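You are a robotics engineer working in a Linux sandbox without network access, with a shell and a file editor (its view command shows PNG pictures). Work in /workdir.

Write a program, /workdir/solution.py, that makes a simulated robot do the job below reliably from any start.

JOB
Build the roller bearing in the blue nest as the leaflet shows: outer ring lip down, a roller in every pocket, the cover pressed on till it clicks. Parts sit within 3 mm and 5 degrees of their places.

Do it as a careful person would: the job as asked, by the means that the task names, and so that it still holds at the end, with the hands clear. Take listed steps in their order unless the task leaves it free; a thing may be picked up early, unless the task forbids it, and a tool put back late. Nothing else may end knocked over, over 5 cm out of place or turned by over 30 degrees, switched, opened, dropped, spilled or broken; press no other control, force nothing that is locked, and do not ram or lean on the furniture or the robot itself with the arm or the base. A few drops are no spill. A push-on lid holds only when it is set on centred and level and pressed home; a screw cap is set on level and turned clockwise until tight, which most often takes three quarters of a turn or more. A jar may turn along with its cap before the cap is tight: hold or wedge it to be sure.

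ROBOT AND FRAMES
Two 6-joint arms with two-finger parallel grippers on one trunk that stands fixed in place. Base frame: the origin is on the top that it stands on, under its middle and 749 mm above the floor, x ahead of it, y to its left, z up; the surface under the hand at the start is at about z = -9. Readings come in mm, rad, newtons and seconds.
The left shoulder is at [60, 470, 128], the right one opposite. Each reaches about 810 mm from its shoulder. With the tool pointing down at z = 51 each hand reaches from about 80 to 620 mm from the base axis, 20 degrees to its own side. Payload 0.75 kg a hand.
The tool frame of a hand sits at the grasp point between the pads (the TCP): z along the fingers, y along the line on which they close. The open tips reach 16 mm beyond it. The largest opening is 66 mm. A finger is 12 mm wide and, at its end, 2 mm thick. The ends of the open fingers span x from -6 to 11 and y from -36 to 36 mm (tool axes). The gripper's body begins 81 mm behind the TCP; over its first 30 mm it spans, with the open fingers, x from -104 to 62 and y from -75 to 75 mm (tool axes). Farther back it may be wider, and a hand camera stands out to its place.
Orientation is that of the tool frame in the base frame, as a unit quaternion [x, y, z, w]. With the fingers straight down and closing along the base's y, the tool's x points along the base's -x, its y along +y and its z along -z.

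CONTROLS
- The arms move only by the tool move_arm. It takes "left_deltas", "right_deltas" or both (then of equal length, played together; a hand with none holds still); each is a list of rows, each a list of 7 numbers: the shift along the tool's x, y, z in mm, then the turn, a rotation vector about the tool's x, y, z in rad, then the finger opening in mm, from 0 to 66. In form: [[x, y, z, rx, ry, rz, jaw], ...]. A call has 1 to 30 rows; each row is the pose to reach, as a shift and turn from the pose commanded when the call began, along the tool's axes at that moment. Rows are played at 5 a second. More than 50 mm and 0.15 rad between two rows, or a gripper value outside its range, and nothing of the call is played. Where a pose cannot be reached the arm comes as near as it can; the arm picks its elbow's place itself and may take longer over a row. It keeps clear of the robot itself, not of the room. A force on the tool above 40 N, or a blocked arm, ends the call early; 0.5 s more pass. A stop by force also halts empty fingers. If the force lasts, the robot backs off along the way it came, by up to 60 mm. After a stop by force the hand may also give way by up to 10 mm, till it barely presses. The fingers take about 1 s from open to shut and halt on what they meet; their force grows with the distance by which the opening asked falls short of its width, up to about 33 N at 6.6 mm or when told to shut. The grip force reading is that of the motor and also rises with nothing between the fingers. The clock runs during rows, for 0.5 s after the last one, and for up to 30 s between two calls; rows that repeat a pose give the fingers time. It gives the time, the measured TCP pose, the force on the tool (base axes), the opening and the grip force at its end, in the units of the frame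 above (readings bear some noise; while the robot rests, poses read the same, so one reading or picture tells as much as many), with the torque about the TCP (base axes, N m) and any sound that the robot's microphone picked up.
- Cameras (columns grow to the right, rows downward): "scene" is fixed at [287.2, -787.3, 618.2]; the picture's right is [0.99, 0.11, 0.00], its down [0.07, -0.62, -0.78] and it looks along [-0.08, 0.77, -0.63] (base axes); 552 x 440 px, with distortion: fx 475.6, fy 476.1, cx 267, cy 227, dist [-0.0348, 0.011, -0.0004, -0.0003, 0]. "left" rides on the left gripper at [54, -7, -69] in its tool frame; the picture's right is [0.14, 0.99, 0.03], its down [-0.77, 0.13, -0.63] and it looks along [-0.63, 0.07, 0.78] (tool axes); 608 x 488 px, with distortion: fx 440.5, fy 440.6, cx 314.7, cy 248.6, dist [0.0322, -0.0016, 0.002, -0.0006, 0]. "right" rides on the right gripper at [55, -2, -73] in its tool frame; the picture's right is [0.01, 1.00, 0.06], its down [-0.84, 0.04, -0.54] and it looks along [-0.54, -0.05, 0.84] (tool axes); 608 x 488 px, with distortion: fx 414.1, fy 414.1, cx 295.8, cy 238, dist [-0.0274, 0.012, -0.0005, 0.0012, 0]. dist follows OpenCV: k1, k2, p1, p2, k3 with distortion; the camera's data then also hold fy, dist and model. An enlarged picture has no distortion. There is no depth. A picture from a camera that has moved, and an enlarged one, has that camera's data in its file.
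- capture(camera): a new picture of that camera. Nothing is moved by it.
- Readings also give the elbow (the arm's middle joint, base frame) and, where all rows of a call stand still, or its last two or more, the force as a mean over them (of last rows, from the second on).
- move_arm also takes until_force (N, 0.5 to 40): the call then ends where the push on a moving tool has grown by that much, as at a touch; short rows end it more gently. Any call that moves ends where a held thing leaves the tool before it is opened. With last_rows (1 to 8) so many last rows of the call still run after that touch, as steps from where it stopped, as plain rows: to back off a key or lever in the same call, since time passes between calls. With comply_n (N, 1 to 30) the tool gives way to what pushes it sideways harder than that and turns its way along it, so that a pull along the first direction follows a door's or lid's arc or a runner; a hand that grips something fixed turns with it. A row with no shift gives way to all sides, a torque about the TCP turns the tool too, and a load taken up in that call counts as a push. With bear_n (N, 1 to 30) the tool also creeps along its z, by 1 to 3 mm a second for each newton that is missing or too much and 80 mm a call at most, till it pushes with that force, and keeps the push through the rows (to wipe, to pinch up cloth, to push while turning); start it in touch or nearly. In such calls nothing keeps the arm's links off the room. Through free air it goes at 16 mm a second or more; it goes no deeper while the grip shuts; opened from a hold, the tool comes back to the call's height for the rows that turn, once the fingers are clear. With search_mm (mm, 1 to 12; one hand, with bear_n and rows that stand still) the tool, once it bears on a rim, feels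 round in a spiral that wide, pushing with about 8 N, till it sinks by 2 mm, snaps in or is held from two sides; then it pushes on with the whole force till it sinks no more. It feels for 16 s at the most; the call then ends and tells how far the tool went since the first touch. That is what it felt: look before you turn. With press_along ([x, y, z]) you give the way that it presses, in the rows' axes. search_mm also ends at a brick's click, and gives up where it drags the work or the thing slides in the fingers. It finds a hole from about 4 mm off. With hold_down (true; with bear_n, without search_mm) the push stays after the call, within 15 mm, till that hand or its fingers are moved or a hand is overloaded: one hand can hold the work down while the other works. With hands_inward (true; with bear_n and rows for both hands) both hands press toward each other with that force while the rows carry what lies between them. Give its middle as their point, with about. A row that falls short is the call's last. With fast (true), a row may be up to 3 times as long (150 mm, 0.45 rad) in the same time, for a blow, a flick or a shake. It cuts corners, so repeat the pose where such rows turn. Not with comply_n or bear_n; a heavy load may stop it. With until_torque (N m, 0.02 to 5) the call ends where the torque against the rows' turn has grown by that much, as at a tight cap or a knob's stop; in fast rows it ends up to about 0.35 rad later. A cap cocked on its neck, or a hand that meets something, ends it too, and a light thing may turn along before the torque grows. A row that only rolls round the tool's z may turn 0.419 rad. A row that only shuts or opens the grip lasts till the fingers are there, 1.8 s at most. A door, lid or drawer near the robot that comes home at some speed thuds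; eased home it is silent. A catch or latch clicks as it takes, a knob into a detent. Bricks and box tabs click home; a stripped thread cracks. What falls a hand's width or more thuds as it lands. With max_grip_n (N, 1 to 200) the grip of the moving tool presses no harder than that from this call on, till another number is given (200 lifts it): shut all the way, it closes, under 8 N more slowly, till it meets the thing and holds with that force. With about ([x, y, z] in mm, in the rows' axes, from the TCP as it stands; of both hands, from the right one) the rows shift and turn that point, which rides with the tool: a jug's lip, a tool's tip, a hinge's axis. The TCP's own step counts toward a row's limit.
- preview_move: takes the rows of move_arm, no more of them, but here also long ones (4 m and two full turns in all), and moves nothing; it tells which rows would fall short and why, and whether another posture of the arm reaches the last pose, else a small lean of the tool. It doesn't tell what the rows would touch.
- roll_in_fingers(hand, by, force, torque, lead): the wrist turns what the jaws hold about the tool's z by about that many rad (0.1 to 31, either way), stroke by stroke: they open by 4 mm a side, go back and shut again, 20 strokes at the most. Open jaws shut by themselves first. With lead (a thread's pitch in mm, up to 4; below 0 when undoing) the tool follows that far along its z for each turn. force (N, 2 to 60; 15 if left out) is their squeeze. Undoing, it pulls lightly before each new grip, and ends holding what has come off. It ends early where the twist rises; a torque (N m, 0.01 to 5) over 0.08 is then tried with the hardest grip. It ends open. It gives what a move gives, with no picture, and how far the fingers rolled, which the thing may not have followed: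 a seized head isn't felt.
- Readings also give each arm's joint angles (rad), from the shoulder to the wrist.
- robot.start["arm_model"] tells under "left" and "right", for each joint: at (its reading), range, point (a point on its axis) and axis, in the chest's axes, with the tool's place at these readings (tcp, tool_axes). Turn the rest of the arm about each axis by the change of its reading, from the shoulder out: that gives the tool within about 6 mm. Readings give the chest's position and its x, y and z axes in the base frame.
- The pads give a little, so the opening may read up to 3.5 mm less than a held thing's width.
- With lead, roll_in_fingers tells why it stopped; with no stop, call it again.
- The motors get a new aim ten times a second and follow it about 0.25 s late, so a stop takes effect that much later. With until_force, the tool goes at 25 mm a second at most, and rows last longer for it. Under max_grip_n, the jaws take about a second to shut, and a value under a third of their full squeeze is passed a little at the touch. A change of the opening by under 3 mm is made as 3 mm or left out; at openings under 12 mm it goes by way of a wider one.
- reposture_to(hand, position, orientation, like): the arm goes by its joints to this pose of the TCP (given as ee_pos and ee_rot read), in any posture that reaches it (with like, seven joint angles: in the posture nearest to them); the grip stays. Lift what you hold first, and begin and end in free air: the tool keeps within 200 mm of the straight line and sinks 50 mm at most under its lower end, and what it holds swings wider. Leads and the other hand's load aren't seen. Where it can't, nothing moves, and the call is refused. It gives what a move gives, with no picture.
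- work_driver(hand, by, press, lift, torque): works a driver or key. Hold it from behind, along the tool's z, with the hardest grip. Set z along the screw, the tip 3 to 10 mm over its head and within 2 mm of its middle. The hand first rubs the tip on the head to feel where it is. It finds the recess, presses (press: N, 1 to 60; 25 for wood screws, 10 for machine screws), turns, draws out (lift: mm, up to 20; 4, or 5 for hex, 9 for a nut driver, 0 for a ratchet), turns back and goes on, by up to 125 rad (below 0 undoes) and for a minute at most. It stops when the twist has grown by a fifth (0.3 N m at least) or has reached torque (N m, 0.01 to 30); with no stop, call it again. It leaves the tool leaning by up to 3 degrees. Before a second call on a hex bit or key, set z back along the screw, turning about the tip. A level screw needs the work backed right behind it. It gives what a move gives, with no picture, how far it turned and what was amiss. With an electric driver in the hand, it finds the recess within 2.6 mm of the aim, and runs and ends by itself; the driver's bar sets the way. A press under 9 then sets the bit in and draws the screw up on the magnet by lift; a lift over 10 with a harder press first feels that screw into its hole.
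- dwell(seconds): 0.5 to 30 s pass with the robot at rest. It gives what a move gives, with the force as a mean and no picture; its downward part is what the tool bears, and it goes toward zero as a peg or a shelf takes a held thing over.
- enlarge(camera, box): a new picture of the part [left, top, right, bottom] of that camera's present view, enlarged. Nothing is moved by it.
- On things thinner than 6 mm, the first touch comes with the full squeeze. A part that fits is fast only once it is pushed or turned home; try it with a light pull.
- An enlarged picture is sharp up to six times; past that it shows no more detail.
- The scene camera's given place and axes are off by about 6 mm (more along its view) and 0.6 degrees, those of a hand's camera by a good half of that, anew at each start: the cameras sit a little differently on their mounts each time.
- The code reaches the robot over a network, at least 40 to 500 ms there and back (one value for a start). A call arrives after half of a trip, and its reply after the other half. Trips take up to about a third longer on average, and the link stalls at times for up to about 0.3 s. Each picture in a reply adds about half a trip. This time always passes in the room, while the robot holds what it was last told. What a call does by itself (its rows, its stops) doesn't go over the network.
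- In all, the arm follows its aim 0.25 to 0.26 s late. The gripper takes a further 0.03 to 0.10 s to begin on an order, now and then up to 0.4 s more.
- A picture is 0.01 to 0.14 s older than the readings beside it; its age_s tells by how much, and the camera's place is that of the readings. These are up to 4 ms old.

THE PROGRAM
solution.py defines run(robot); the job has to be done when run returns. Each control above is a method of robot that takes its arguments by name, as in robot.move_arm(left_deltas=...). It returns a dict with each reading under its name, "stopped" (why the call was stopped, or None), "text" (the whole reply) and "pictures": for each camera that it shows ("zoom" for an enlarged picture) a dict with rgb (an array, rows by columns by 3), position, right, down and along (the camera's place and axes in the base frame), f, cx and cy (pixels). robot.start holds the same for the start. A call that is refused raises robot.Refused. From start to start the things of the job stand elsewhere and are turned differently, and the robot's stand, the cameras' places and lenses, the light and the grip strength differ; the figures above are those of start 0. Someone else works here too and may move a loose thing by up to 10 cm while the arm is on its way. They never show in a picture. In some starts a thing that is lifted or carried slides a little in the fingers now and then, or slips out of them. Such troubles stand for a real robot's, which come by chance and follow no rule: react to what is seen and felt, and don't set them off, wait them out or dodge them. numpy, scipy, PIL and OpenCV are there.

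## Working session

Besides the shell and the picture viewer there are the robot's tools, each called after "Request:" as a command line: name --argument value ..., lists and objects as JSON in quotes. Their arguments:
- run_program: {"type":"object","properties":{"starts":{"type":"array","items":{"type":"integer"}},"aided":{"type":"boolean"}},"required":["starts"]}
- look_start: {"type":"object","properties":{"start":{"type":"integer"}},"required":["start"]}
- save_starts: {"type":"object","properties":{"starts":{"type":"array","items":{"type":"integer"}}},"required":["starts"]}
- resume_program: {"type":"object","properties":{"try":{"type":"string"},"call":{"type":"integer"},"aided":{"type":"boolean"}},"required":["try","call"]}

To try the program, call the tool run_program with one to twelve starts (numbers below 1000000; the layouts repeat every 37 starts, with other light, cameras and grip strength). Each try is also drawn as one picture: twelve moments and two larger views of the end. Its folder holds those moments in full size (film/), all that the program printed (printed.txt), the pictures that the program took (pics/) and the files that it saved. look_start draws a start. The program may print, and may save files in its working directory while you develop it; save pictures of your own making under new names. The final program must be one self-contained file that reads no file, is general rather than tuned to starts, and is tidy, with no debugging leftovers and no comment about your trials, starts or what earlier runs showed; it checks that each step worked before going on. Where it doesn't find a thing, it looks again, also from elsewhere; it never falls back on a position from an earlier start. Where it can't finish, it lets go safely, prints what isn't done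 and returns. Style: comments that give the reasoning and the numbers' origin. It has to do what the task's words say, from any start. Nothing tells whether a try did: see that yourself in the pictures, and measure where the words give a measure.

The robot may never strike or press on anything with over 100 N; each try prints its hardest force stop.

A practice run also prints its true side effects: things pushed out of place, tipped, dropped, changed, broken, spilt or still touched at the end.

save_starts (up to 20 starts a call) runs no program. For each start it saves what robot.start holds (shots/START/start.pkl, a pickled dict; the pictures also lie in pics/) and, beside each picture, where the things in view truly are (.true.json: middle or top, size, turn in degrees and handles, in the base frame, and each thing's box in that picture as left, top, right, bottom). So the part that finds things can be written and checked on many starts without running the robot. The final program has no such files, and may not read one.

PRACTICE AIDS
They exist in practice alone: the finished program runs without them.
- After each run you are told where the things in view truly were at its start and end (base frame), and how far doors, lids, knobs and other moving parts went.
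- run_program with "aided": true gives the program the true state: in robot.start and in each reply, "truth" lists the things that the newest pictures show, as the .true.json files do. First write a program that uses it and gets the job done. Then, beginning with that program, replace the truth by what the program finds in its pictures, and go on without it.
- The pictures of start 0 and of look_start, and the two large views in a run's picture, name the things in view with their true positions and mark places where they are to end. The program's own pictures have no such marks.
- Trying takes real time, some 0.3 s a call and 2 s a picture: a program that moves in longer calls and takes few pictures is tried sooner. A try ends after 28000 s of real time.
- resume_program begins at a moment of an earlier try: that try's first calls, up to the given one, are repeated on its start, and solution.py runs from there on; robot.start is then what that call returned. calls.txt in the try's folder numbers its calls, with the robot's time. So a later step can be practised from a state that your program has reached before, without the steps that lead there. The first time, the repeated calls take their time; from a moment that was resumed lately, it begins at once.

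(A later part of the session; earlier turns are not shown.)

```bash
cd /workdir && wc -l src/*.py dev/*.py && cat build.sh && cat src/a_head.py src/b_arm.py
```

```text
  115 src/a_head.py
  229 src/b_arm.py
  141 src/c_view.py
   93 src/d_calib.py
  147 src/e_shapes.py
  183 src/f_bench.py
  111 src/g_plan.py
  365 src/h_job.py
   82 dev/ba0.py
   18 dev/cam.py
    4 dev/ed.py
   41 dev/hooks.py
   26 dev/kin.py
   37 dev/lib.py
   23 dev/t_dip.py
   24 dev/t_fine.py
   26 dev/t_grip.py
   11 dev/t_hyst.py
   16 dev/t_noise.py
   20 dev/t_survey.py
   27 dev/t_wrist.py
 1739 total
#!/bin/bash
cd /workdir
if [ "$1" = final ]; then cat src/[a-z]_*.py | grep -v '#DBG' > solution.py; else cat src/[a-z]_*.py dev/hooks.py $@ > solution.py; fi
python3 -c "import solution"
"""Builds the roller bearing in the blue nest."""
from collections import namedtuple
from functools import cached_property

import cv2
import numpy as np
from scipy import ndimage
from scipy.spatial import cKDTree
from scipy.spatial.transform import Rotation

UP = np.array([0.0, 0.0, 1.0])
OPEN = 66.0
# The middle between the fingertips' ends in the tool frame, as the hands' cameras show it.
TIP = np.array([2.8, 0.0, 15.7])


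class Trouble(Exception):
    """A step did not turn out as it should."""


# ---------------------------------------------------------------- geometry

def rot_z(a):
    c, s = np.cos(a), np.sin(a)
    return np.array([[c, -s, 0], [s, c, 0], [0, 0, 1.0]])


def rot_y(a):
    c, s = np.cos(a), np.sin(a)
    return np.array([[c, 0, s], [0, 1.0, 0], [-s, 0, c]])


def rot_of(vector):
    return cv2.Rodrigues(np.asarray(vector, float))[0]


def turn_of(rot):
    return Rotation.from_matrix(rot).as_rotvec()


def pose_of(place=(0, 0, 0), rot=None):
    pose = np.eye(4)
    pose[:3, 3] = place
    if rot is not None:
        pose[:3, :3] = rot
    return pose


def inverse(pose):
    return pose_of(-pose[:3, :3].T @ pose[:3, 3], pose[:3, :3].T)


def carry(pose, points):
    return np.asarray(points, float) @ pose[:3, :3].T + pose[:3, 3]


def shifted(pose, by):
    return pose_of(pose[:3, 3] + by, pose[:3, :3])


def at_height(pose, z):
    return shifted(pose, UP * (z - pose[2, 3]))


def nudged(pose, step):
    """The pose shifted by step[:3] and turned about its own origin by step[3:]."""
    return pose_of(pose[:3, 3] + step[:3], rot_of(step[3:6]) @ pose[:3, :3])


def step_between(a, b):
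    return np.r_[b[:3, 3] - a[:3, 3], turn_of(b[:3, :3] @ a[:3, :3].T)]


def lean_of(pose):
    return np.arccos(np.clip(pose[2, 2], -1, 1))


def heading(vector):
    return np.arctan2(vector[1], vector[0])


def unit(angle):
    return np.stack([np.cos(angle), np.sin(angle), np.zeros_like(angle)], -1)


def wrap(angle, period=2 * np.pi):
    return (angle + period / 2) % period - period / 2


def apart(a, b):
    """Distance seen from above."""
    d = np.asarray(a)[..., :2] - np.asarray(b)[..., :2]
    return np.hypot(d[..., 0], d[..., 1])


def tool_rot(yaw, lean=0.0):
    """Fingers down, the camera looking toward yaw; lean swings the fingertips that way."""
    return rot_z(yaw) @ rot_y(np.pi - lean)


def finger(side, jaw, backs):
    """Corners of a finger's sections, backs mm behind its end, in the tool frame: it is a wedge
    with an end of 10 by 1.5 mm."""
    return np.array([TIP + [x * (5 + .27 * back), side * (jaw / 2 + y), -back]
                     for back in backs for x in (-1, 0, 1) for y in (.06 * back, 1.5 + .43 * back)])


def blur(image, sigma):
    return cv2.GaussianBlur(image, (0, 0), sigma)


def vertex(before, at, after):
    """Where the parabola through three neighbouring values peaks."""
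    return (before - after) / (2 * np.minimum(before + after - 2 * at, -1e-9))


# ---------------------------------------------------------------- the arms

class Arm:
    """One arm: its kinematics, its calibration and moves that allow for joint friction.

    Poses are true poses in the bench frame (the base frame with z = 0 on the bench)
    unless they are called nominal, which is what the motors read.
    """

    # Spread of the unknowns that the survey finds: six joint zeros (rad), the foot's shift
    # (mm) and lean (rad), the camera's shift (mm) and turn (rad) on its bracket.
    SPREAD = np.array([.015, .01, .01, .05, .05, .05, 2, 2, 2, .005, .005, 3, 3, 3, .005, .005, .005])
    # The joints are springs (N mm per rad) with friction. BAND is half the dead band of each,
    # TRIFLE the change for which a joint is not set going at all (rad).
    SPRING = np.array([43e3, 145e3, 400e3, 10e3, 37e3, 10e3])
    BAND = np.array([.002, .005, .004, .001, .002, .003])
    TRIFLE = np.array([.0008, .002, .0015, .003, .003, .005])

    def __init__(self, robot, hand):
        self.robot, self.hand = robot, hand
        self.side = 1.0 if hand == "right" else -1.0
        model = robot.start["arm_model"][hand]
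        shoulder, elbow, wrist = (np.array(model["point"][i], float) for i in (1, 3, 5))
        self.shoulder = shoulder + np.round(robot.start["chest position"])
        self.upper, self.fore = np.linalg.norm(elbow - shoulder), np.linalg.norm(wrist - elbow)
        self.palm = np.linalg.norm(model["tcp"] - wrist)
        out = unit(self.side * model["at"][0])
        self.crook = np.arctan2((elbow - shoulder) @ out, (elbow - shoulder)[2]) - model["at"][1]
        self.limits = np.delete(np.array(model["range"]), 2, axis=0)
        self.errors = np.zeros(len(self.SPREAD))
        # The part in the fingers, and its pose in the tool frame.
        self.part, self.hold = None, None
        self.slack = np.zeros(6)
        self.read(robot.start)
        self.aim = self.aim_for(self.q, self.slack)
        self.jaw = OPEN
        self.lens = robot.start["pictures"][hand]
        self.mount = inverse(self.forward(self.q)) @ camera_pose(self.lens)

    def forward(self, q):
        """Nominal tool pose for six joint angles."""
        rot = rot_z(self.side * q[0]) @ rot_y(q[1])
        place = self.shoulder + (rot @ rot_y(self.crook))[:, 2] * self.upper
        rot = rot @ rot_y(q[2])
        place = place + rot[:, 2] * self.fore
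        rot = rot @ rot_z(self.side * q[3]) @ rot_y(q[4]) @ rot_z(self.side * q[5])
        return pose_of(place + rot[:, 2] * self.palm, rot)

    def backward(self, pose):
        """Joint angles (elbow up, wrist unflipped) for a nominal tool pose."""
        wrist = pose[:3, 3] - pose[:3, 2] * self.palm - self.shoulder
        cosine = (wrist @ wrist - self.upper ** 2 - self.fore ** 2) / (2 * self.upper * self.fore)
        bend = np.arccos(np.clip(cosine, -1, 1))
        pitch = (np.arctan2(np.hypot(*wrist[:2]), wrist[2])
                 - np.arctan2(self.fore * np.sin(bend), self.upper + self.fore * np.cos(bend)))
        rest = (rot_z(heading(wrist)) @ rot_y(pitch + bend)).T @ pose[:3, :3]
        return np.array([self.side * heading(wrist), pitch - self.crook, bend + self.crook,
                         self.side * heading(rest[:, 2]), lean_of(rest),
                         self.side * np.arctan2(rest[2, 1], -rest[2, 0])])

    def foot(self, errors):
        rot = rot_of([errors[9], errors[10], 0])
        return pose_of(self.shoulder + errors[6:9] - rot @ self.shoulder, rot)

    def tool_at(self, q, errors=None):
        errors = self.errors if errors is None else errors
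        return self.foot(errors) @ self.forward(q + errors[:6])

    def camera_at(self, q, errors=None):
        errors = self.errors if errors is None else errors
        return self.tool_at(q, errors) @ nudged(self.mount, errors[11:])

    def joints_for(self, pose):
        return self.backward(inverse(self.foot(self.errors)) @ pose) - self.errors[:6]

    @property
    def pose(self):
        return self.tool_at(self.q)

    @property
    def point(self):
        """The point that matters, in the tool frame: the held part's foot, else the fingertips."""
        return self.hold[:3, 3] if self.part else TIP

    def miss(self, pose):
        """The shift of that point and the turn that would bring the tool to the pose."""
        return step_between(self.pose @ pose_of(self.point), pose @ pose_of(self.point))

    def read(self, reply):
        rot = Rotation.from_quat(reply[self.hand + "_ee_rot"]).as_matrix()
        self.q = self.backward(pose_of(reply[self.hand + "_ee_pos"], rot))
        self.width = reply[self.hand + "_gripper_width"]
        self.force = np.array(reply[self.hand + "_contact_force"])
        self.reply = reply

    def send(self, aims, **options):
        """Plays joint aims, one a row. False if the robot cut the move short."""
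        for first in range(0, len(aims), 30):
            back = inverse(self.forward(self.aim))
            steps = [back @ self.forward(aim) for aim in aims[first:first + 30]]
            rows = [[*map(float, s[:3, 3]), *map(float, turn_of(s[:3, :3])), float(self.jaw)]
                    for s in steps]
            self.read(self.robot.move_arm(**{self.hand + "_deltas": rows}, **options))
            self.aim = aims[first:first + 30][-1]
            if self.reply["stopped"]:
                self.aim = self.aim_for(self.q, 0)
                break
        # The thinnest thing held is 7 mm thick.
        if self.part and (self.width < 3 or "left the tool" in (self.reply["stopped"] or "")):
            name, self.part = self.part.shape.name, None
            raise Trouble(f"the {name} slipped out of the fingers")
        return not self.reply["stopped"]

    def levers(self, q):
        """How far the point that matters goes for a turn of each joint: (3, 6), mm per rad."""
        here = carry(self.forward(q), self.point)
        return np.array([carry(self.forward(q + d), self.point) - here for d in np.eye(6) * 1e-5]).T / 1e-5

    def aim_for(self, q, slack, push=0.0):
        """The aim under which the joints come to rest at q, having last turned toward slack,
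        and push down with that force."""
        # The arm's own weight sags the shoulder and adds to its friction as it reaches out.
        reach = np.array([0, np.sin(q[1] + self.crook) + .6 * np.sin(q[1] + q[2]), 0, 0, 0, 0])
        lift = (self.part.shape.weight if self.part else 0) - push
        return q + slack * (self.BAND + .009 * reach) - .016 * reach + lift * self.levers(q)[2] / self.SPRING

    def follow(self, path, hold=1, free=True, **options):
        """Takes the joints along a path. In free air, what they miss it by corrects the
        reckoning of where they are aimed, which the readings do not tell."""
        turned_at, aims, moved = self.q, [], np.zeros(6, bool)
        for q in path:
            moving = abs(q - turned_at) > self.TRIFLE
            self.slack = np.where(moving, np.sign(q - turned_at), self.slack)
            turned_at, moved = np.where(moving, q, turned_at), moved | moving
            aims.append(np.where(moved, self.aim_for(q, self.slack), self.aim))
        if not self.send(aims + aims[-1:] * hold, **options):
            return False
        if free:
            miss = (path[-1] - self.q) * moved
            self.aim = self.aim - miss + .5 * np.clip(miss, -4 * self.TRIFLE, 4 * self.TRIFLE)
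        return True

    def move(self, *poses, speed=150.0, **options):
        """Straight lines through the poses, easing in and out; speed in mm/s."""
        poses = [self.pose, *poses]
        steps = [step_between(a, b) for a, b in zip(poses, poses[1:])]
        # Rows come five a second; 0.075 rad a row leaves room for the easing's peak.
        ends = np.cumsum([0] + [max(np.linalg.norm(s[:3]) * 5 / speed, np.linalg.norm(s[3:]) / .075, 1e-6)
                                for s in steps])
        count = max(2, int(np.ceil(ends[-1])))
        path = []
        for t in ends[-1] * (1 - np.cos(np.pi * np.arange(1, count + 1) / count)) / 2:
            i = min(np.searchsorted(ends, t), len(steps)) - 1
            path.append(self.joints_for(nudged(poses[i], steps[i] * (t - ends[i]) / (ends[i + 1] - ends[i]))))
        return self.follow(path, **options)

    def settle(self, pose, across=0.7, height=2.0, tries=10):
        """Corrects what is left of a move, in free air. The joints slip in jumps of about a
        millimetre, so it may take several goes. It gives up where something blocks the way."""
        before, stalls = np.inf, 0
        for left in range(tries, -1, -1):
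            miss = self.miss(pose)
            far, askew = np.linalg.norm(miss[:3]), np.linalg.norm(miss[3:]) > .025
            if np.hypot(*miss[:2]) < across and abs(miss[2]) < height and not askew:
                return True
            before, stalls = far, stalls + 1 if far > 3.5 and abs(before - far) < .2 * far else 0
            goal = self.joints_for(pose)
            if not askew:
                # The wrist is left alone, and the height if it will do: each joint adds its own jump.
                miss[2] *= abs(miss[2]) > .7 * height
                goal = self.q + np.r_[np.linalg.solve(self.levers(self.q)[:, :3], miss[:3]), 0, 0, 0]
            if not left or stalls == 2 or not self.follow([(self.q + goal) / 2, goal]):
                return False

    def bear(self, pose, push, circle=0.0):
        """Pushes down at the pose with that force, while the wrist leads the fingertips once
        round a circle of that radius. The force is shared out among the joints' springs; an aim
        straight below the pose would make the fingers skid."""
        aim = self.aim_for(self.joints_for(pose), 0, push)
        rounds = [aim + np.r_[0, 0, 0, way] * circle / self.palm for way in unit(np.linspace(0, 8, 12)) if circle]
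        return self.send([*np.linspace(self.aim, aim, 4)[1:], *rounds, aim, aim])

    def swing(self, start, end):
        """Poses from start to end round the shoulder, with the wrist rolling within its range."""
        polar, tilts = [], []
        for pose in (start, end):
            bearing, yaw = heading(pose[:3, 3] - self.shoulder), heading(pose[:3, 1]) - np.pi / 2
            polar.append([apart(pose[:3, 3], self.shoulder), bearing, pose[2, 3], wrap(yaw - bearing)])
            tilts.append(rot_z(-yaw) @ pose[:3, :3])
        shares, turn = np.linspace(0, 1, 13)[1:], turn_of(tilts[1] @ tilts[0].T)
        return [pose_of(self.shoulder * [1, 1, 0] + radius * unit(bearing) + z * UP,
                        rot_z(bearing + roll) @ rot_of(share * turn) @ tilts[0])
                for share, (radius, bearing, z, roll) in zip(shares, np.linspace(*polar, 13)[1:])]

    def strain(self, pose):
        """A cost for holding the pose: infinite out of reach, and high near full stretch, where
        the arm moves in larger jumps and its friction can read as a force that stops it."""
        q = self.joints_for(pose)
        spare = self.upper + self.fore - np.linalg.norm(pose[:3, 3] - pose[:3, 2] * self.palm - self.shoulder)
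        room = np.min(np.minimum(q - self.limits[:, 0], self.limits[:, 1] - q))
        if spare < 8 or room < .04:
            return np.inf
        return (max(100 - spare, 0) / 27) ** 2 + (max(.3 - room, 0) / .2) ** 2 + (q[5] / 2) ** 2

    def set_jaw(self, jaw, **options):
        self.jaw = min(jaw, OPEN)
        return self.send([self.aim] * 2, **options)

    def look(self, at=None):
        """A picture of this hand's camera, enlarged to what holds the given points."""
        if at is not None:
            local = carry(inverse(self.camera_at(self.q)), at)
            pixels = local[:, :2] / local[:, 2:] * self.lens["f"] + [self.lens["cx"], self.lens["cy"]]
            whole = np.array(self.lens["rgb"].shape[1::-1])
            low, high = np.clip([pixels.min(0) - 35, pixels.max(0) + 35], 0, whole)
            size = whole * max(.3, *(high - low) / whole)
            if size[0] < .9 * whole[0]:
                low = np.clip((low + high - size) / 2, 0, whole - size)
                box = np.r_[low, low + size].astype(int).tolist()
                return View(self, self.robot.enlarge(camera=self.hand, box=box)["pictures"]["zoom"])
        return View(self, self.robot.capture(camera=self.hand)["pictures"][self.hand])

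    def over(self, radius, bearing, z, roll=0.0, lean=0.0):
        """A tool pose in polar terms about the shoulder; angles in degrees, toward the middle."""
        angle = self.side * np.radians(bearing)
        place = self.shoulder * [1, 1, 0] + radius * unit(angle) + z * UP
        return pose_of(place, tool_rot(angle + self.side * np.radians(roll), np.radians(lean)))
```

```bash
cd /workdir && cat src/h_job.py
```

```text
# ---------------------------------------------------------------- the job

# Poses as Arm.over takes them. The survey covers each arm's side of the bench from above the
# leaflet's reach; the turned looks at its end tell the wrist's errors from the camera's.
HOME = (230, 10, 250)
SURVEY = ([(200, b, 240, 0, -30) for b in (-15, 25, 65, 105, 140)]
          + [(270, b, 240, 0, -10) for b in (115, 88, 62, 36, 10, -15)]
          + [(350, -5, 240), (360, 15, 240), (390, 35, 240), (380, 55, 240, 0, -5), (380, 75, 240, 0, -5),
             (460, 65, 240), (460, 48, 240, 0, 5), (440, 60, 180, 70, -10), (380, 50, 160, 140),
             (380, 60, 150, 0, 15), (420, 65, 180, -70, -10), (400, 55, 160, -140)])
# Poses to choose from for later looks, once it is known what stands in the way.
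LOOKOUTS = [(radius, bearing, 210, 0, lean) for bearing in range(-20, 145, 10)
            for radius in (200, 260, 320, 380, 440, 490) for lean in (-30, -12, 5)]


class Job:
    def __init__(self, robot):
        self.arms = [Arm(robot, hand) for hand in ("left", "right")]
        self.arm, self.bench, self.clicked = self.arms[0], None, False
        self.unused = np.ones(2 * len(LOOKOUTS))

    # ------------------------------------------------------------ getting about

    def use(self, arm):
        """One arm works at a time; the other waits at its own side."""
        if arm is not self.arm:
            self.go_home()
            self.arm = arm
        return arm

    def go_home(self):
        self.travel(self.arm.over(*HOME))

    def travel(self, goal):
        """Swings to the goal, by way of a higher pose nearer the shoulder if something is in the
        way. The joints' friction can read as a force and stop it; then it goes on more slowly."""
        arm = self.arm

        def room(way):
            return min(12, *(min(hand_clearance(p, (0, arm.jaw), self.bench.obstacles(p[:3, 3], 250)))
                             - 50 * np.isinf(arm.strain(p)) for p in way[:-1])) if self.bench else 12

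        for speed in (150, 80, 40):
            ways = [arm.swing(arm.pose, goal)]
            if room(ways[0]) < 12:
                vias = [arm.over(radius, 60, z) for z in (170, 240) for radius in (330, 250)]
                ways = sorted(ways + [arm.swing(arm.pose, v) + arm.swing(v, goal) for v in vias], key=room, reverse=True)
                note('  way', [room(w) for w in ways])  #DBG
            if arm.move(*ways[0], speed=speed):
                return
        raise Trouble("the arm's way is blocked")

    def rise(self):
        """Straight up, till the fingertips or what they hold are at the height for travel."""
        arm = self.arm
        up = shifted(arm.pose, UP * max(TRAVEL - carry(arm.pose, arm.point)[2], 0))
        arm.move(up, speed=60)
        arm.settle(up, 6, 5, 3)

    # ------------------------------------------------------------ looking

    def get_bearings(self):
        views = []
        for self.arm in self.arms:
            self.go_home()
        for self.arm in self.arms:
            for pose in SURVEY:
                self.arm.move(self.arm.over(*pose))
                views.append(self.arm.look())
            self.arm.bench_tint = bench_tint(views[-len(SURVEY):])
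            self.arm.sample = views[-1]
            self.go_home()
        for view in views:
            view.bare = bench_mask(view)
        calibrate(self.arms, views, (24, 12, 4))
        self.bench = Bench(self.arms, views)

    def look_round(self, grid, count):
        """Takes stock of the grid from the lookouts that together show it best, preferring
        those that have not been used yet."""
        spots = np.pad(grid.points[::20, ::20].reshape(-1, 2), ((0, 0), (0, 1))) + 20 * UP
        lookouts, sights, eyes = [(arm, arm.over(*pose)) for arm in self.arms for pose in LOOKOUTS], [], []
        obstacles = self.bench.obstacles(spots[0], np.inf)
        obstacles = obstacles[obstacles[:, 2] > 100]
        for arm, pose in lookouts:
            to_sample = arm.sample.tool @ inverse(pose)
            eyes.append(carry(inverse(to_sample), arm.sample.eye))
            safe = arm.strain(pose) < 3 and min(hand_clearance(pose, (0, OPEN), obstacles)) > 30
            slant = apart(spots, eyes[-1]) / eyes[-1][2]
            sights.append(safe * arm.sample.shows(carry(to_sample, spots)) * np.clip(1.3 - slant, 0, .8))
        need, worth, chosen = np.ones(len(spots)), self.unused.copy(), []
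        for _ in range(count):
            chosen.append(np.argmax(worth * (sights @ need)))
            need *= 1 - .7 * sights[chosen[-1]]
            worth *= np.minimum(apart(eyes, eyes[chosen[-1]]) / 90, 1)
        self.unused[chosen] *= .7
        views = []
        for i in sorted(chosen, key=lambda i: (lookouts[i][0] is not self.arm, i)):
            self.use(lookouts[i][0]).jaw = OPEN
            self.travel(lookouts[i][1])
            views.append(self.arm.look(spots))
        self.bench.take_stock(views, grid)

    def find(self, shape):
        """A loose part of that kind; the whole bench is searched again if none is known."""
        if not self.bench.loose(shape):
            self.look_round(self.bench.whole, 30)
        if not self.bench.loose(shape):
            raise Trouble(f"no loose {shape.name} was found")
        return self.bench.loose(shape)[0]

    def confirm(self, part):
        """Measures the part from just above it, and makes sure that it is still there."""
        view = self.arm.look(part.points())
        pose, support = fit(part.shape, part.pose, [view], (3, 3, .02, .001, .001, .1 if part.shape.period else .001))
        note('  see', pose[:3, 3] - part.place, support)  #DBG
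        if support < (.65 if part.shape.bore else .55):
            self.bench.ghosts.append(part.place)
            self.bench.parts.remove(part)
            raise Trouble(f"the {part.shape.name} is not where it was seen")
        if part.shape is OUTER: note('  lip', fit(LIP, pose, [view], (.3, .3, .3, .001, .001, .001))[1])  #DBG
        part.pose = pose

    def check_hold(self, view):
        """Measures the held part in the fingers, where it may have slid and turned between the pads."""
        arm, axes = self.arm, view.tool[:3, :3]
        shape = LIFTED if arm.part.shape is ROLLER else arm.part.shape
        pose, support = fit(shape, view.tool @ arm.hold, [view], (.4, .4, .2, .005, .005, .005), axes)
        slides = [pose_of(TIP + [x, 0, z], rot_y(turn)) @ pose_of(-TIP)
                  for x in (-3, 0, 3) for z in (-3, 0, 3, 6) for turn in (-.12, 0, .12)]
        slid, better = best_fit(shape, [view.tool @ s @ arm.hold for s in slides], [view], (2, .5, 2, .02, .08, .02), axes)
        note('  hold', arm.width, *(x for p, s in ((pose, support), (slid, better)) for x in (step_between(arm.hold, inverse(view.tool) @ p) * [1, 1, 1, 57, 57, 57], s)))  #DBG
        view.info = (arm.part.shape.name, arm.hold)  #DBG
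        if max(support, better) < .4:
            raise Trouble(f"the {shape.name} is askew in the fingers")
        arm.hold = inverse(view.tool) @ (slid if better > support + .12 else pose)

    def inspect(self, part):
        """Looks at a part in the bearing: its pose, and its shift and turn from its seat."""
        arm, bench, shape = self.arm, self.bench, part.shape
        self.rise()
        arm.jaw = OPEN
        # This puts the bearing in the middle of the picture, between the open fingers.
        self.travel(pose_of(carry(bench.nest, OUTER.height * UP), arm.pose[:3, :3]) @ pose_of((30, 0, -52)))
        view = arm.look(carry(bench.nest, OUTER.points))
        nest, held_up = fit(bench.assembly(), bench.nest, [view], (1, 1, .02, .001, .001, .03))
        if shape is CAGE:
            nest[:3, :3] = rot_z(heading(part.pose[:3, 0]))
        seat = nest @ pose_of(part.seat * NEST.scale)
        spread = (.3, .3, 2, .001, .001, .001) if shape is ROLLER else (2, 2, 2, .03, .03, .1 if shape.period else .001)
        pose, support = best_fit(shape, [shifted(seat, z * UP) for z in range(0, 25, 3)], [view], spread)
        note('  inspect', step_between(bench.nest, nest)[[0, 1, 5]] * [1, 1, 57], held_up, step_between(seat, pose) * [1, 1, 1, 57, 57, 57], support)  #DBG
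        if support < .5:
            raise Trouble(f"the {shape.name} is not in its seat")
        bench.nest = pose_of(nest[:3, 3], rot_z(heading((pose if shape is CAGE else nest)[:3, 0])))
        return pose, step_between(seat, pose)

    # ------------------------------------------------------------ taking and leaving

    def take(self, part, move):
        if np.isinf(move.cost):
            self.bench.ghosts.append(part.place)
            self.bench.parts.remove(part)
            raise Trouble(f"the {part.shape.name} is out of reach")
        arm, grip, part.pose = self.use(move.arm), move.grip, move.start
        note('TAKE', part.shape.name, part.place, '->', move.goal[:3, 3], arm.hand, move.cost, 'lean', -np.degrees(np.arcsin(grip.tool[2, 0])), 'roll', [np.degrees(arm.joints_for(p @ grip.tool)[5]).round() for p in (part.pose, move.goal)])  #DBG
        arm.jaw = OPEN
        self.travel(drawn_back(part.pose @ grip.tool))
        self.confirm(part)
        tool = part.pose @ grip.tool
        arm.jaw = min(grip.width + GAP_TAKING, OPEN)
        above = shifted(tool, UP * (DEPTHS[part.shape] + 8))
        arm.move(at_height(tool, arm.pose[2, 3]), above, speed=60)
        arm.settle(above, 1.5, 3)
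        arm.move(tool, speed=30, free=False)
        ok = arm.settle(tool, 1, 1.3)
        note('  at grip', ok, -arm.miss(tool) * [1, 1, 1, 57, 57, 57])  #DBG
        if np.linalg.norm(arm.miss(tool)[:3]) > 3.5:
            raise Trouble(f"the fingers do not get round the {part.shape.name}")
        # The closing fingers draw the part to their middle.
        arm.hold = inverse(arm.pose) @ part.pose
        arm.hold[1, 3] = inverse(grip.tool)[1, 3]
        arm.set_jaw(0)
        note('  shut', arm.width - grip.width)  #DBG
        # The pads give, so the opening reads up to 3.5 mm less than the part's width.
        if not -4.5 < arm.width - grip.width < 2:
            raise Trouble(f"the fingers did not close on the {part.shape.name}")
        arm.part = part
        self.bench.parts.remove(part)
        self.rise()

    def let_go(self):
        """Opens the fingers once the arm has stopped bearing the part's weight."""
        arm = self.arm
        heavy, arm.part = arm.part and arm.part.shape is OUTER, None
        if heavy:
            arm.bear(arm.pose, 0)
        arm.set_jaw(arm.width + GAP_LEAVING + 1)

    def put_down(self, pose):
        """Sets the held part down so, as a loose one."""
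        arm, part = self.arm, self.arm.part
        tool = pose @ inverse(arm.hold)
        self.travel(shifted(tool, TRAVEL * UP))
        arm.move(shifted(tool, 6 * UP), speed=50)
        arm.settle(shifted(tool, 6 * UP), 2, 2)
        arm.move(shifted(tool, -UP), speed=15, free=False)
        note('  put down', -arm.miss(tool) * [1, 1, 1, 57, 57, 57])  #DBG
        self.let_go()
        part.pose = pose
        self.bench.parts.append(part)
        self.rise()

    def set_aside(self, part, move):
        self.take(part, move)
        self.put_down(move.goal)
        self.look_round(grid_round(part.place, part.shape.radius + 50), 3)

    # ------------------------------------------------------------ fitting

    def lower(self, tool):
        """Takes the tool down to the pose. The parts' chamfers are too rough to guide them under
        a plain push, so where one catches it is circled under a light load."""
        arm = self.arm
        for push, circle in ((0, 0), (5, 2.5), (6, 4), (8, 5)):
            if circle:
                arm.bear(at_height(tool, arm.pose[2, 3]), push, circle)
                note('    circle', circle, -arm.miss(tool)[:3])  #DBG
            arm.move(tool, speed=15, free=False)
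            note('    lower', rot_z(-arm.side * arm.q[0]) @ -arm.miss(tool)[:3], arm.force)  #DBG
            if arm.miss(tool)[2] > -3:
                return True
        return False

    def set_in(self, goal):
        """Brings the held part to its seat (a pose in the nest's frame), or as near above it as
        the fingers can get, which stay over the outer ring."""
        arm, bench, shape = self.arm, self.bench, self.arm.part.shape
        # The height in the nest at which the part's foot first meets a close fit.
        mouth = {OUTER: NEST.height, ROLLER: CAGE.height, INNER: CAGE.height}.get(shape, OUTER.height)
        for _ in range(4):
            self.travel(at_height(bench.nest @ goal, TRAVEL) @ inverse(arm.hold))
            view = arm.look()
            self.check_hold(view)
            # The nest is measured in the same picture, so that the arm's errors cancel.
            nest, support = fit(bench.assembly(), bench.nest, [view], (1, 1, .02, .001, .001, .003))
            note('  nest', step_between(bench.nest, nest)[[0, 1, 5]] * [1, 1, 57], support)  #DBG
            tool = nest @ goal @ inverse(arm.hold)
            near = shifted(tool, UP * (mouth + 3 - goal[2, 3]))
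            tool = shifted(tool, -1.5 * UP) if shape is OUTER else tips_at(tool, nest[2, 3] + OUTER.height + 2)
            near = at_height(near, max(near[2, 3], tool[2, 3] + 1))
            for pose, across in ((shifted(near, 7 * UP), 1.2), (near, .7)):
                arm.move(pose, speed=30)
                ok = arm.settle(pose, across)
                note('    over', ok, rot_z(-arm.side * arm.q[0]) @ -arm.miss(pose)[:3])  #DBG
            if self.lower(tool):
                if shape in (CAGE, COVER):
                    # These drop the last bit unguided.
                    arm.settle(tool, .6, 3)
                    note('    drop', -arm.miss(tool)[:3])  #DBG
                arm.part.pose = arm.pose @ arm.hold
                return self.let_go()
            self.rise()
        raise Trouble(f"the {shape.name} does not go in")

    def press(self, part, pushes):
        """Presses a part home with the fingertips, evenly on both sides of its bore."""
        shape, bench = part.shape, self.bench
        jaw = min(shape.bore + shape.radius - 1.5, OPEN) if shape.bore else 4
        obstacles = bench.obstacles(part.place, 240, *bench.fitted)
        grip = grip_at(shape.height * UP, 0, 0, jaw)
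        level = pose_of(part.place, bench.nest[:3, :3])
        (_, pose), arm = min(((best_turn(a, grip, 0, alike(shape, level), obstacles), a) for a in self.arms),
                             key=lambda option: option[0][0])
        self.use(arm).jaw = jaw
        above = shifted(pose @ grip.tool, 6 * UP)
        home = pose_of(carry(bench.nest, part.seat * NEST.scale), pose[:3, :3]) @ grip.tool
        self.travel(shifted(above, 15 * UP))
        arm.move(above, speed=30)
        arm.settle(above, 1)
        arm.move(shifted(above, -7 * UP), speed=15, free=False)
        for push, circle in pushes:
            done = arm.bear(at_height(home, arm.pose[2, 3]), push, circle)
            note('    press', push, circle, rot_z(-arm.side * arm.q[0]) @ -arm.miss(home)[:3], arm.miss(home)[3:] * 57, rot_z(-arm.side * arm.q[0]) @ arm.force)  #DBG
            click = "click" in arm.reply["text"].lower()
            self.clicked |= click and shape is COVER
            if click or not done or (shape is not COVER and arm.miss(home)[2] > -.7):
                break
        arm.bear(arm.pose, 0)
        self.rise()

    def fit_in(self, shape):
        """One step toward having another part of this kind in the bearing."""
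        bench, part = self.bench, self.find(shape)
        if part.shape is LYING:
            upright = plan_upright(bench, self.arms, part)
            note('upright costs', upright.cost)  #DBG
            return self.set_aside(part, upright if upright.cost < 20 else plan_aside(bench, self.arms, part))
        seats = bench.free_seats(shape)
        move = plan(bench, self.arms, part, grips_of(shape), [(0, bench.nest @ pose_of(s * NEST.scale)) for s in seats])
        goal = inverse(bench.nest) @ move.goal
        self.take(part, move)
        self.set_in(goal)
        part.seat = min(seats, key=lambda seat: apart(seat, goal[:3, 3]))
        for _ in range(3):
            part.pose, off = self.inspect(part)
            if np.hypot(*off[:2]) < 1.3 and off[2] < 1.6 and np.hypot(*off[3:5]) < .025:
                return bench.fitted.append(part)
            self.press(part, ((6, 3), (8, 4), (10, 5), (14, 3), (20, 3), (26, 0)))
        raise Trouble(f"the {shape.name} does not sit right")

    def clear_nest(self):
        """Rollers that stand in the ring's way are set aside."""
        for _ in range(12):
            self.look_round(grid_round(self.bench.nest[:3, 3], 85), 3)
            inside = [p for p in self.bench.loose(ROLLER)
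                      if apart(p.place, self.bench.nest[:3, 3]) < OUTER.radius + p.shape.radius + 3]
            if not inside:
                return
            self.set_aside(inside[0], plan_aside(self.bench, self.arms, inside[0]))

    def click_cover(self):
        self.press(self.bench.fitted[-1], ((6, 2), (12, 0), (18, 0), (23, 0), (27, 0), (31, 0), (35, 0), (39, 0)))
        self.inspect(self.bench.fitted[-1])
        if not self.clicked:
            note('NO CLICK')  #DBG

    def recover(self):
        """Frees the hand after a step that went wrong, and looks round where it did."""
        arm = self.arm
        place = carry(arm.pose, arm.point)
        if arm.part:
            self.rise()
            self.put_down(arm.part.pose)
        elif arm.jaw == 0:
            self.let_go()
        self.rise()
        self.look_round(grid_round(place, 165), 6)

    def persist(self, step, *arguments):
        for attempt in range(8):
            try:
                if attempt:
                    self.recover()
                return step(*arguments)
            except Trouble as trouble:
                note('TROUBLE', trouble)  #DBG
                last = trouble
        raise last

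    def build(self):
        self.get_bearings()
        self.persist(self.clear_nest)
        for shape in SEATS:
            for _ in range(4 * len(SEATS[shape])):
                if self.bench.free_seats(shape):
                    self.persist(self.fit_in, shape)
            if shape is COVER:
                self.persist(self.click_cover)
        self.go_home()


def run(robot):
    Job(robot).build()
```

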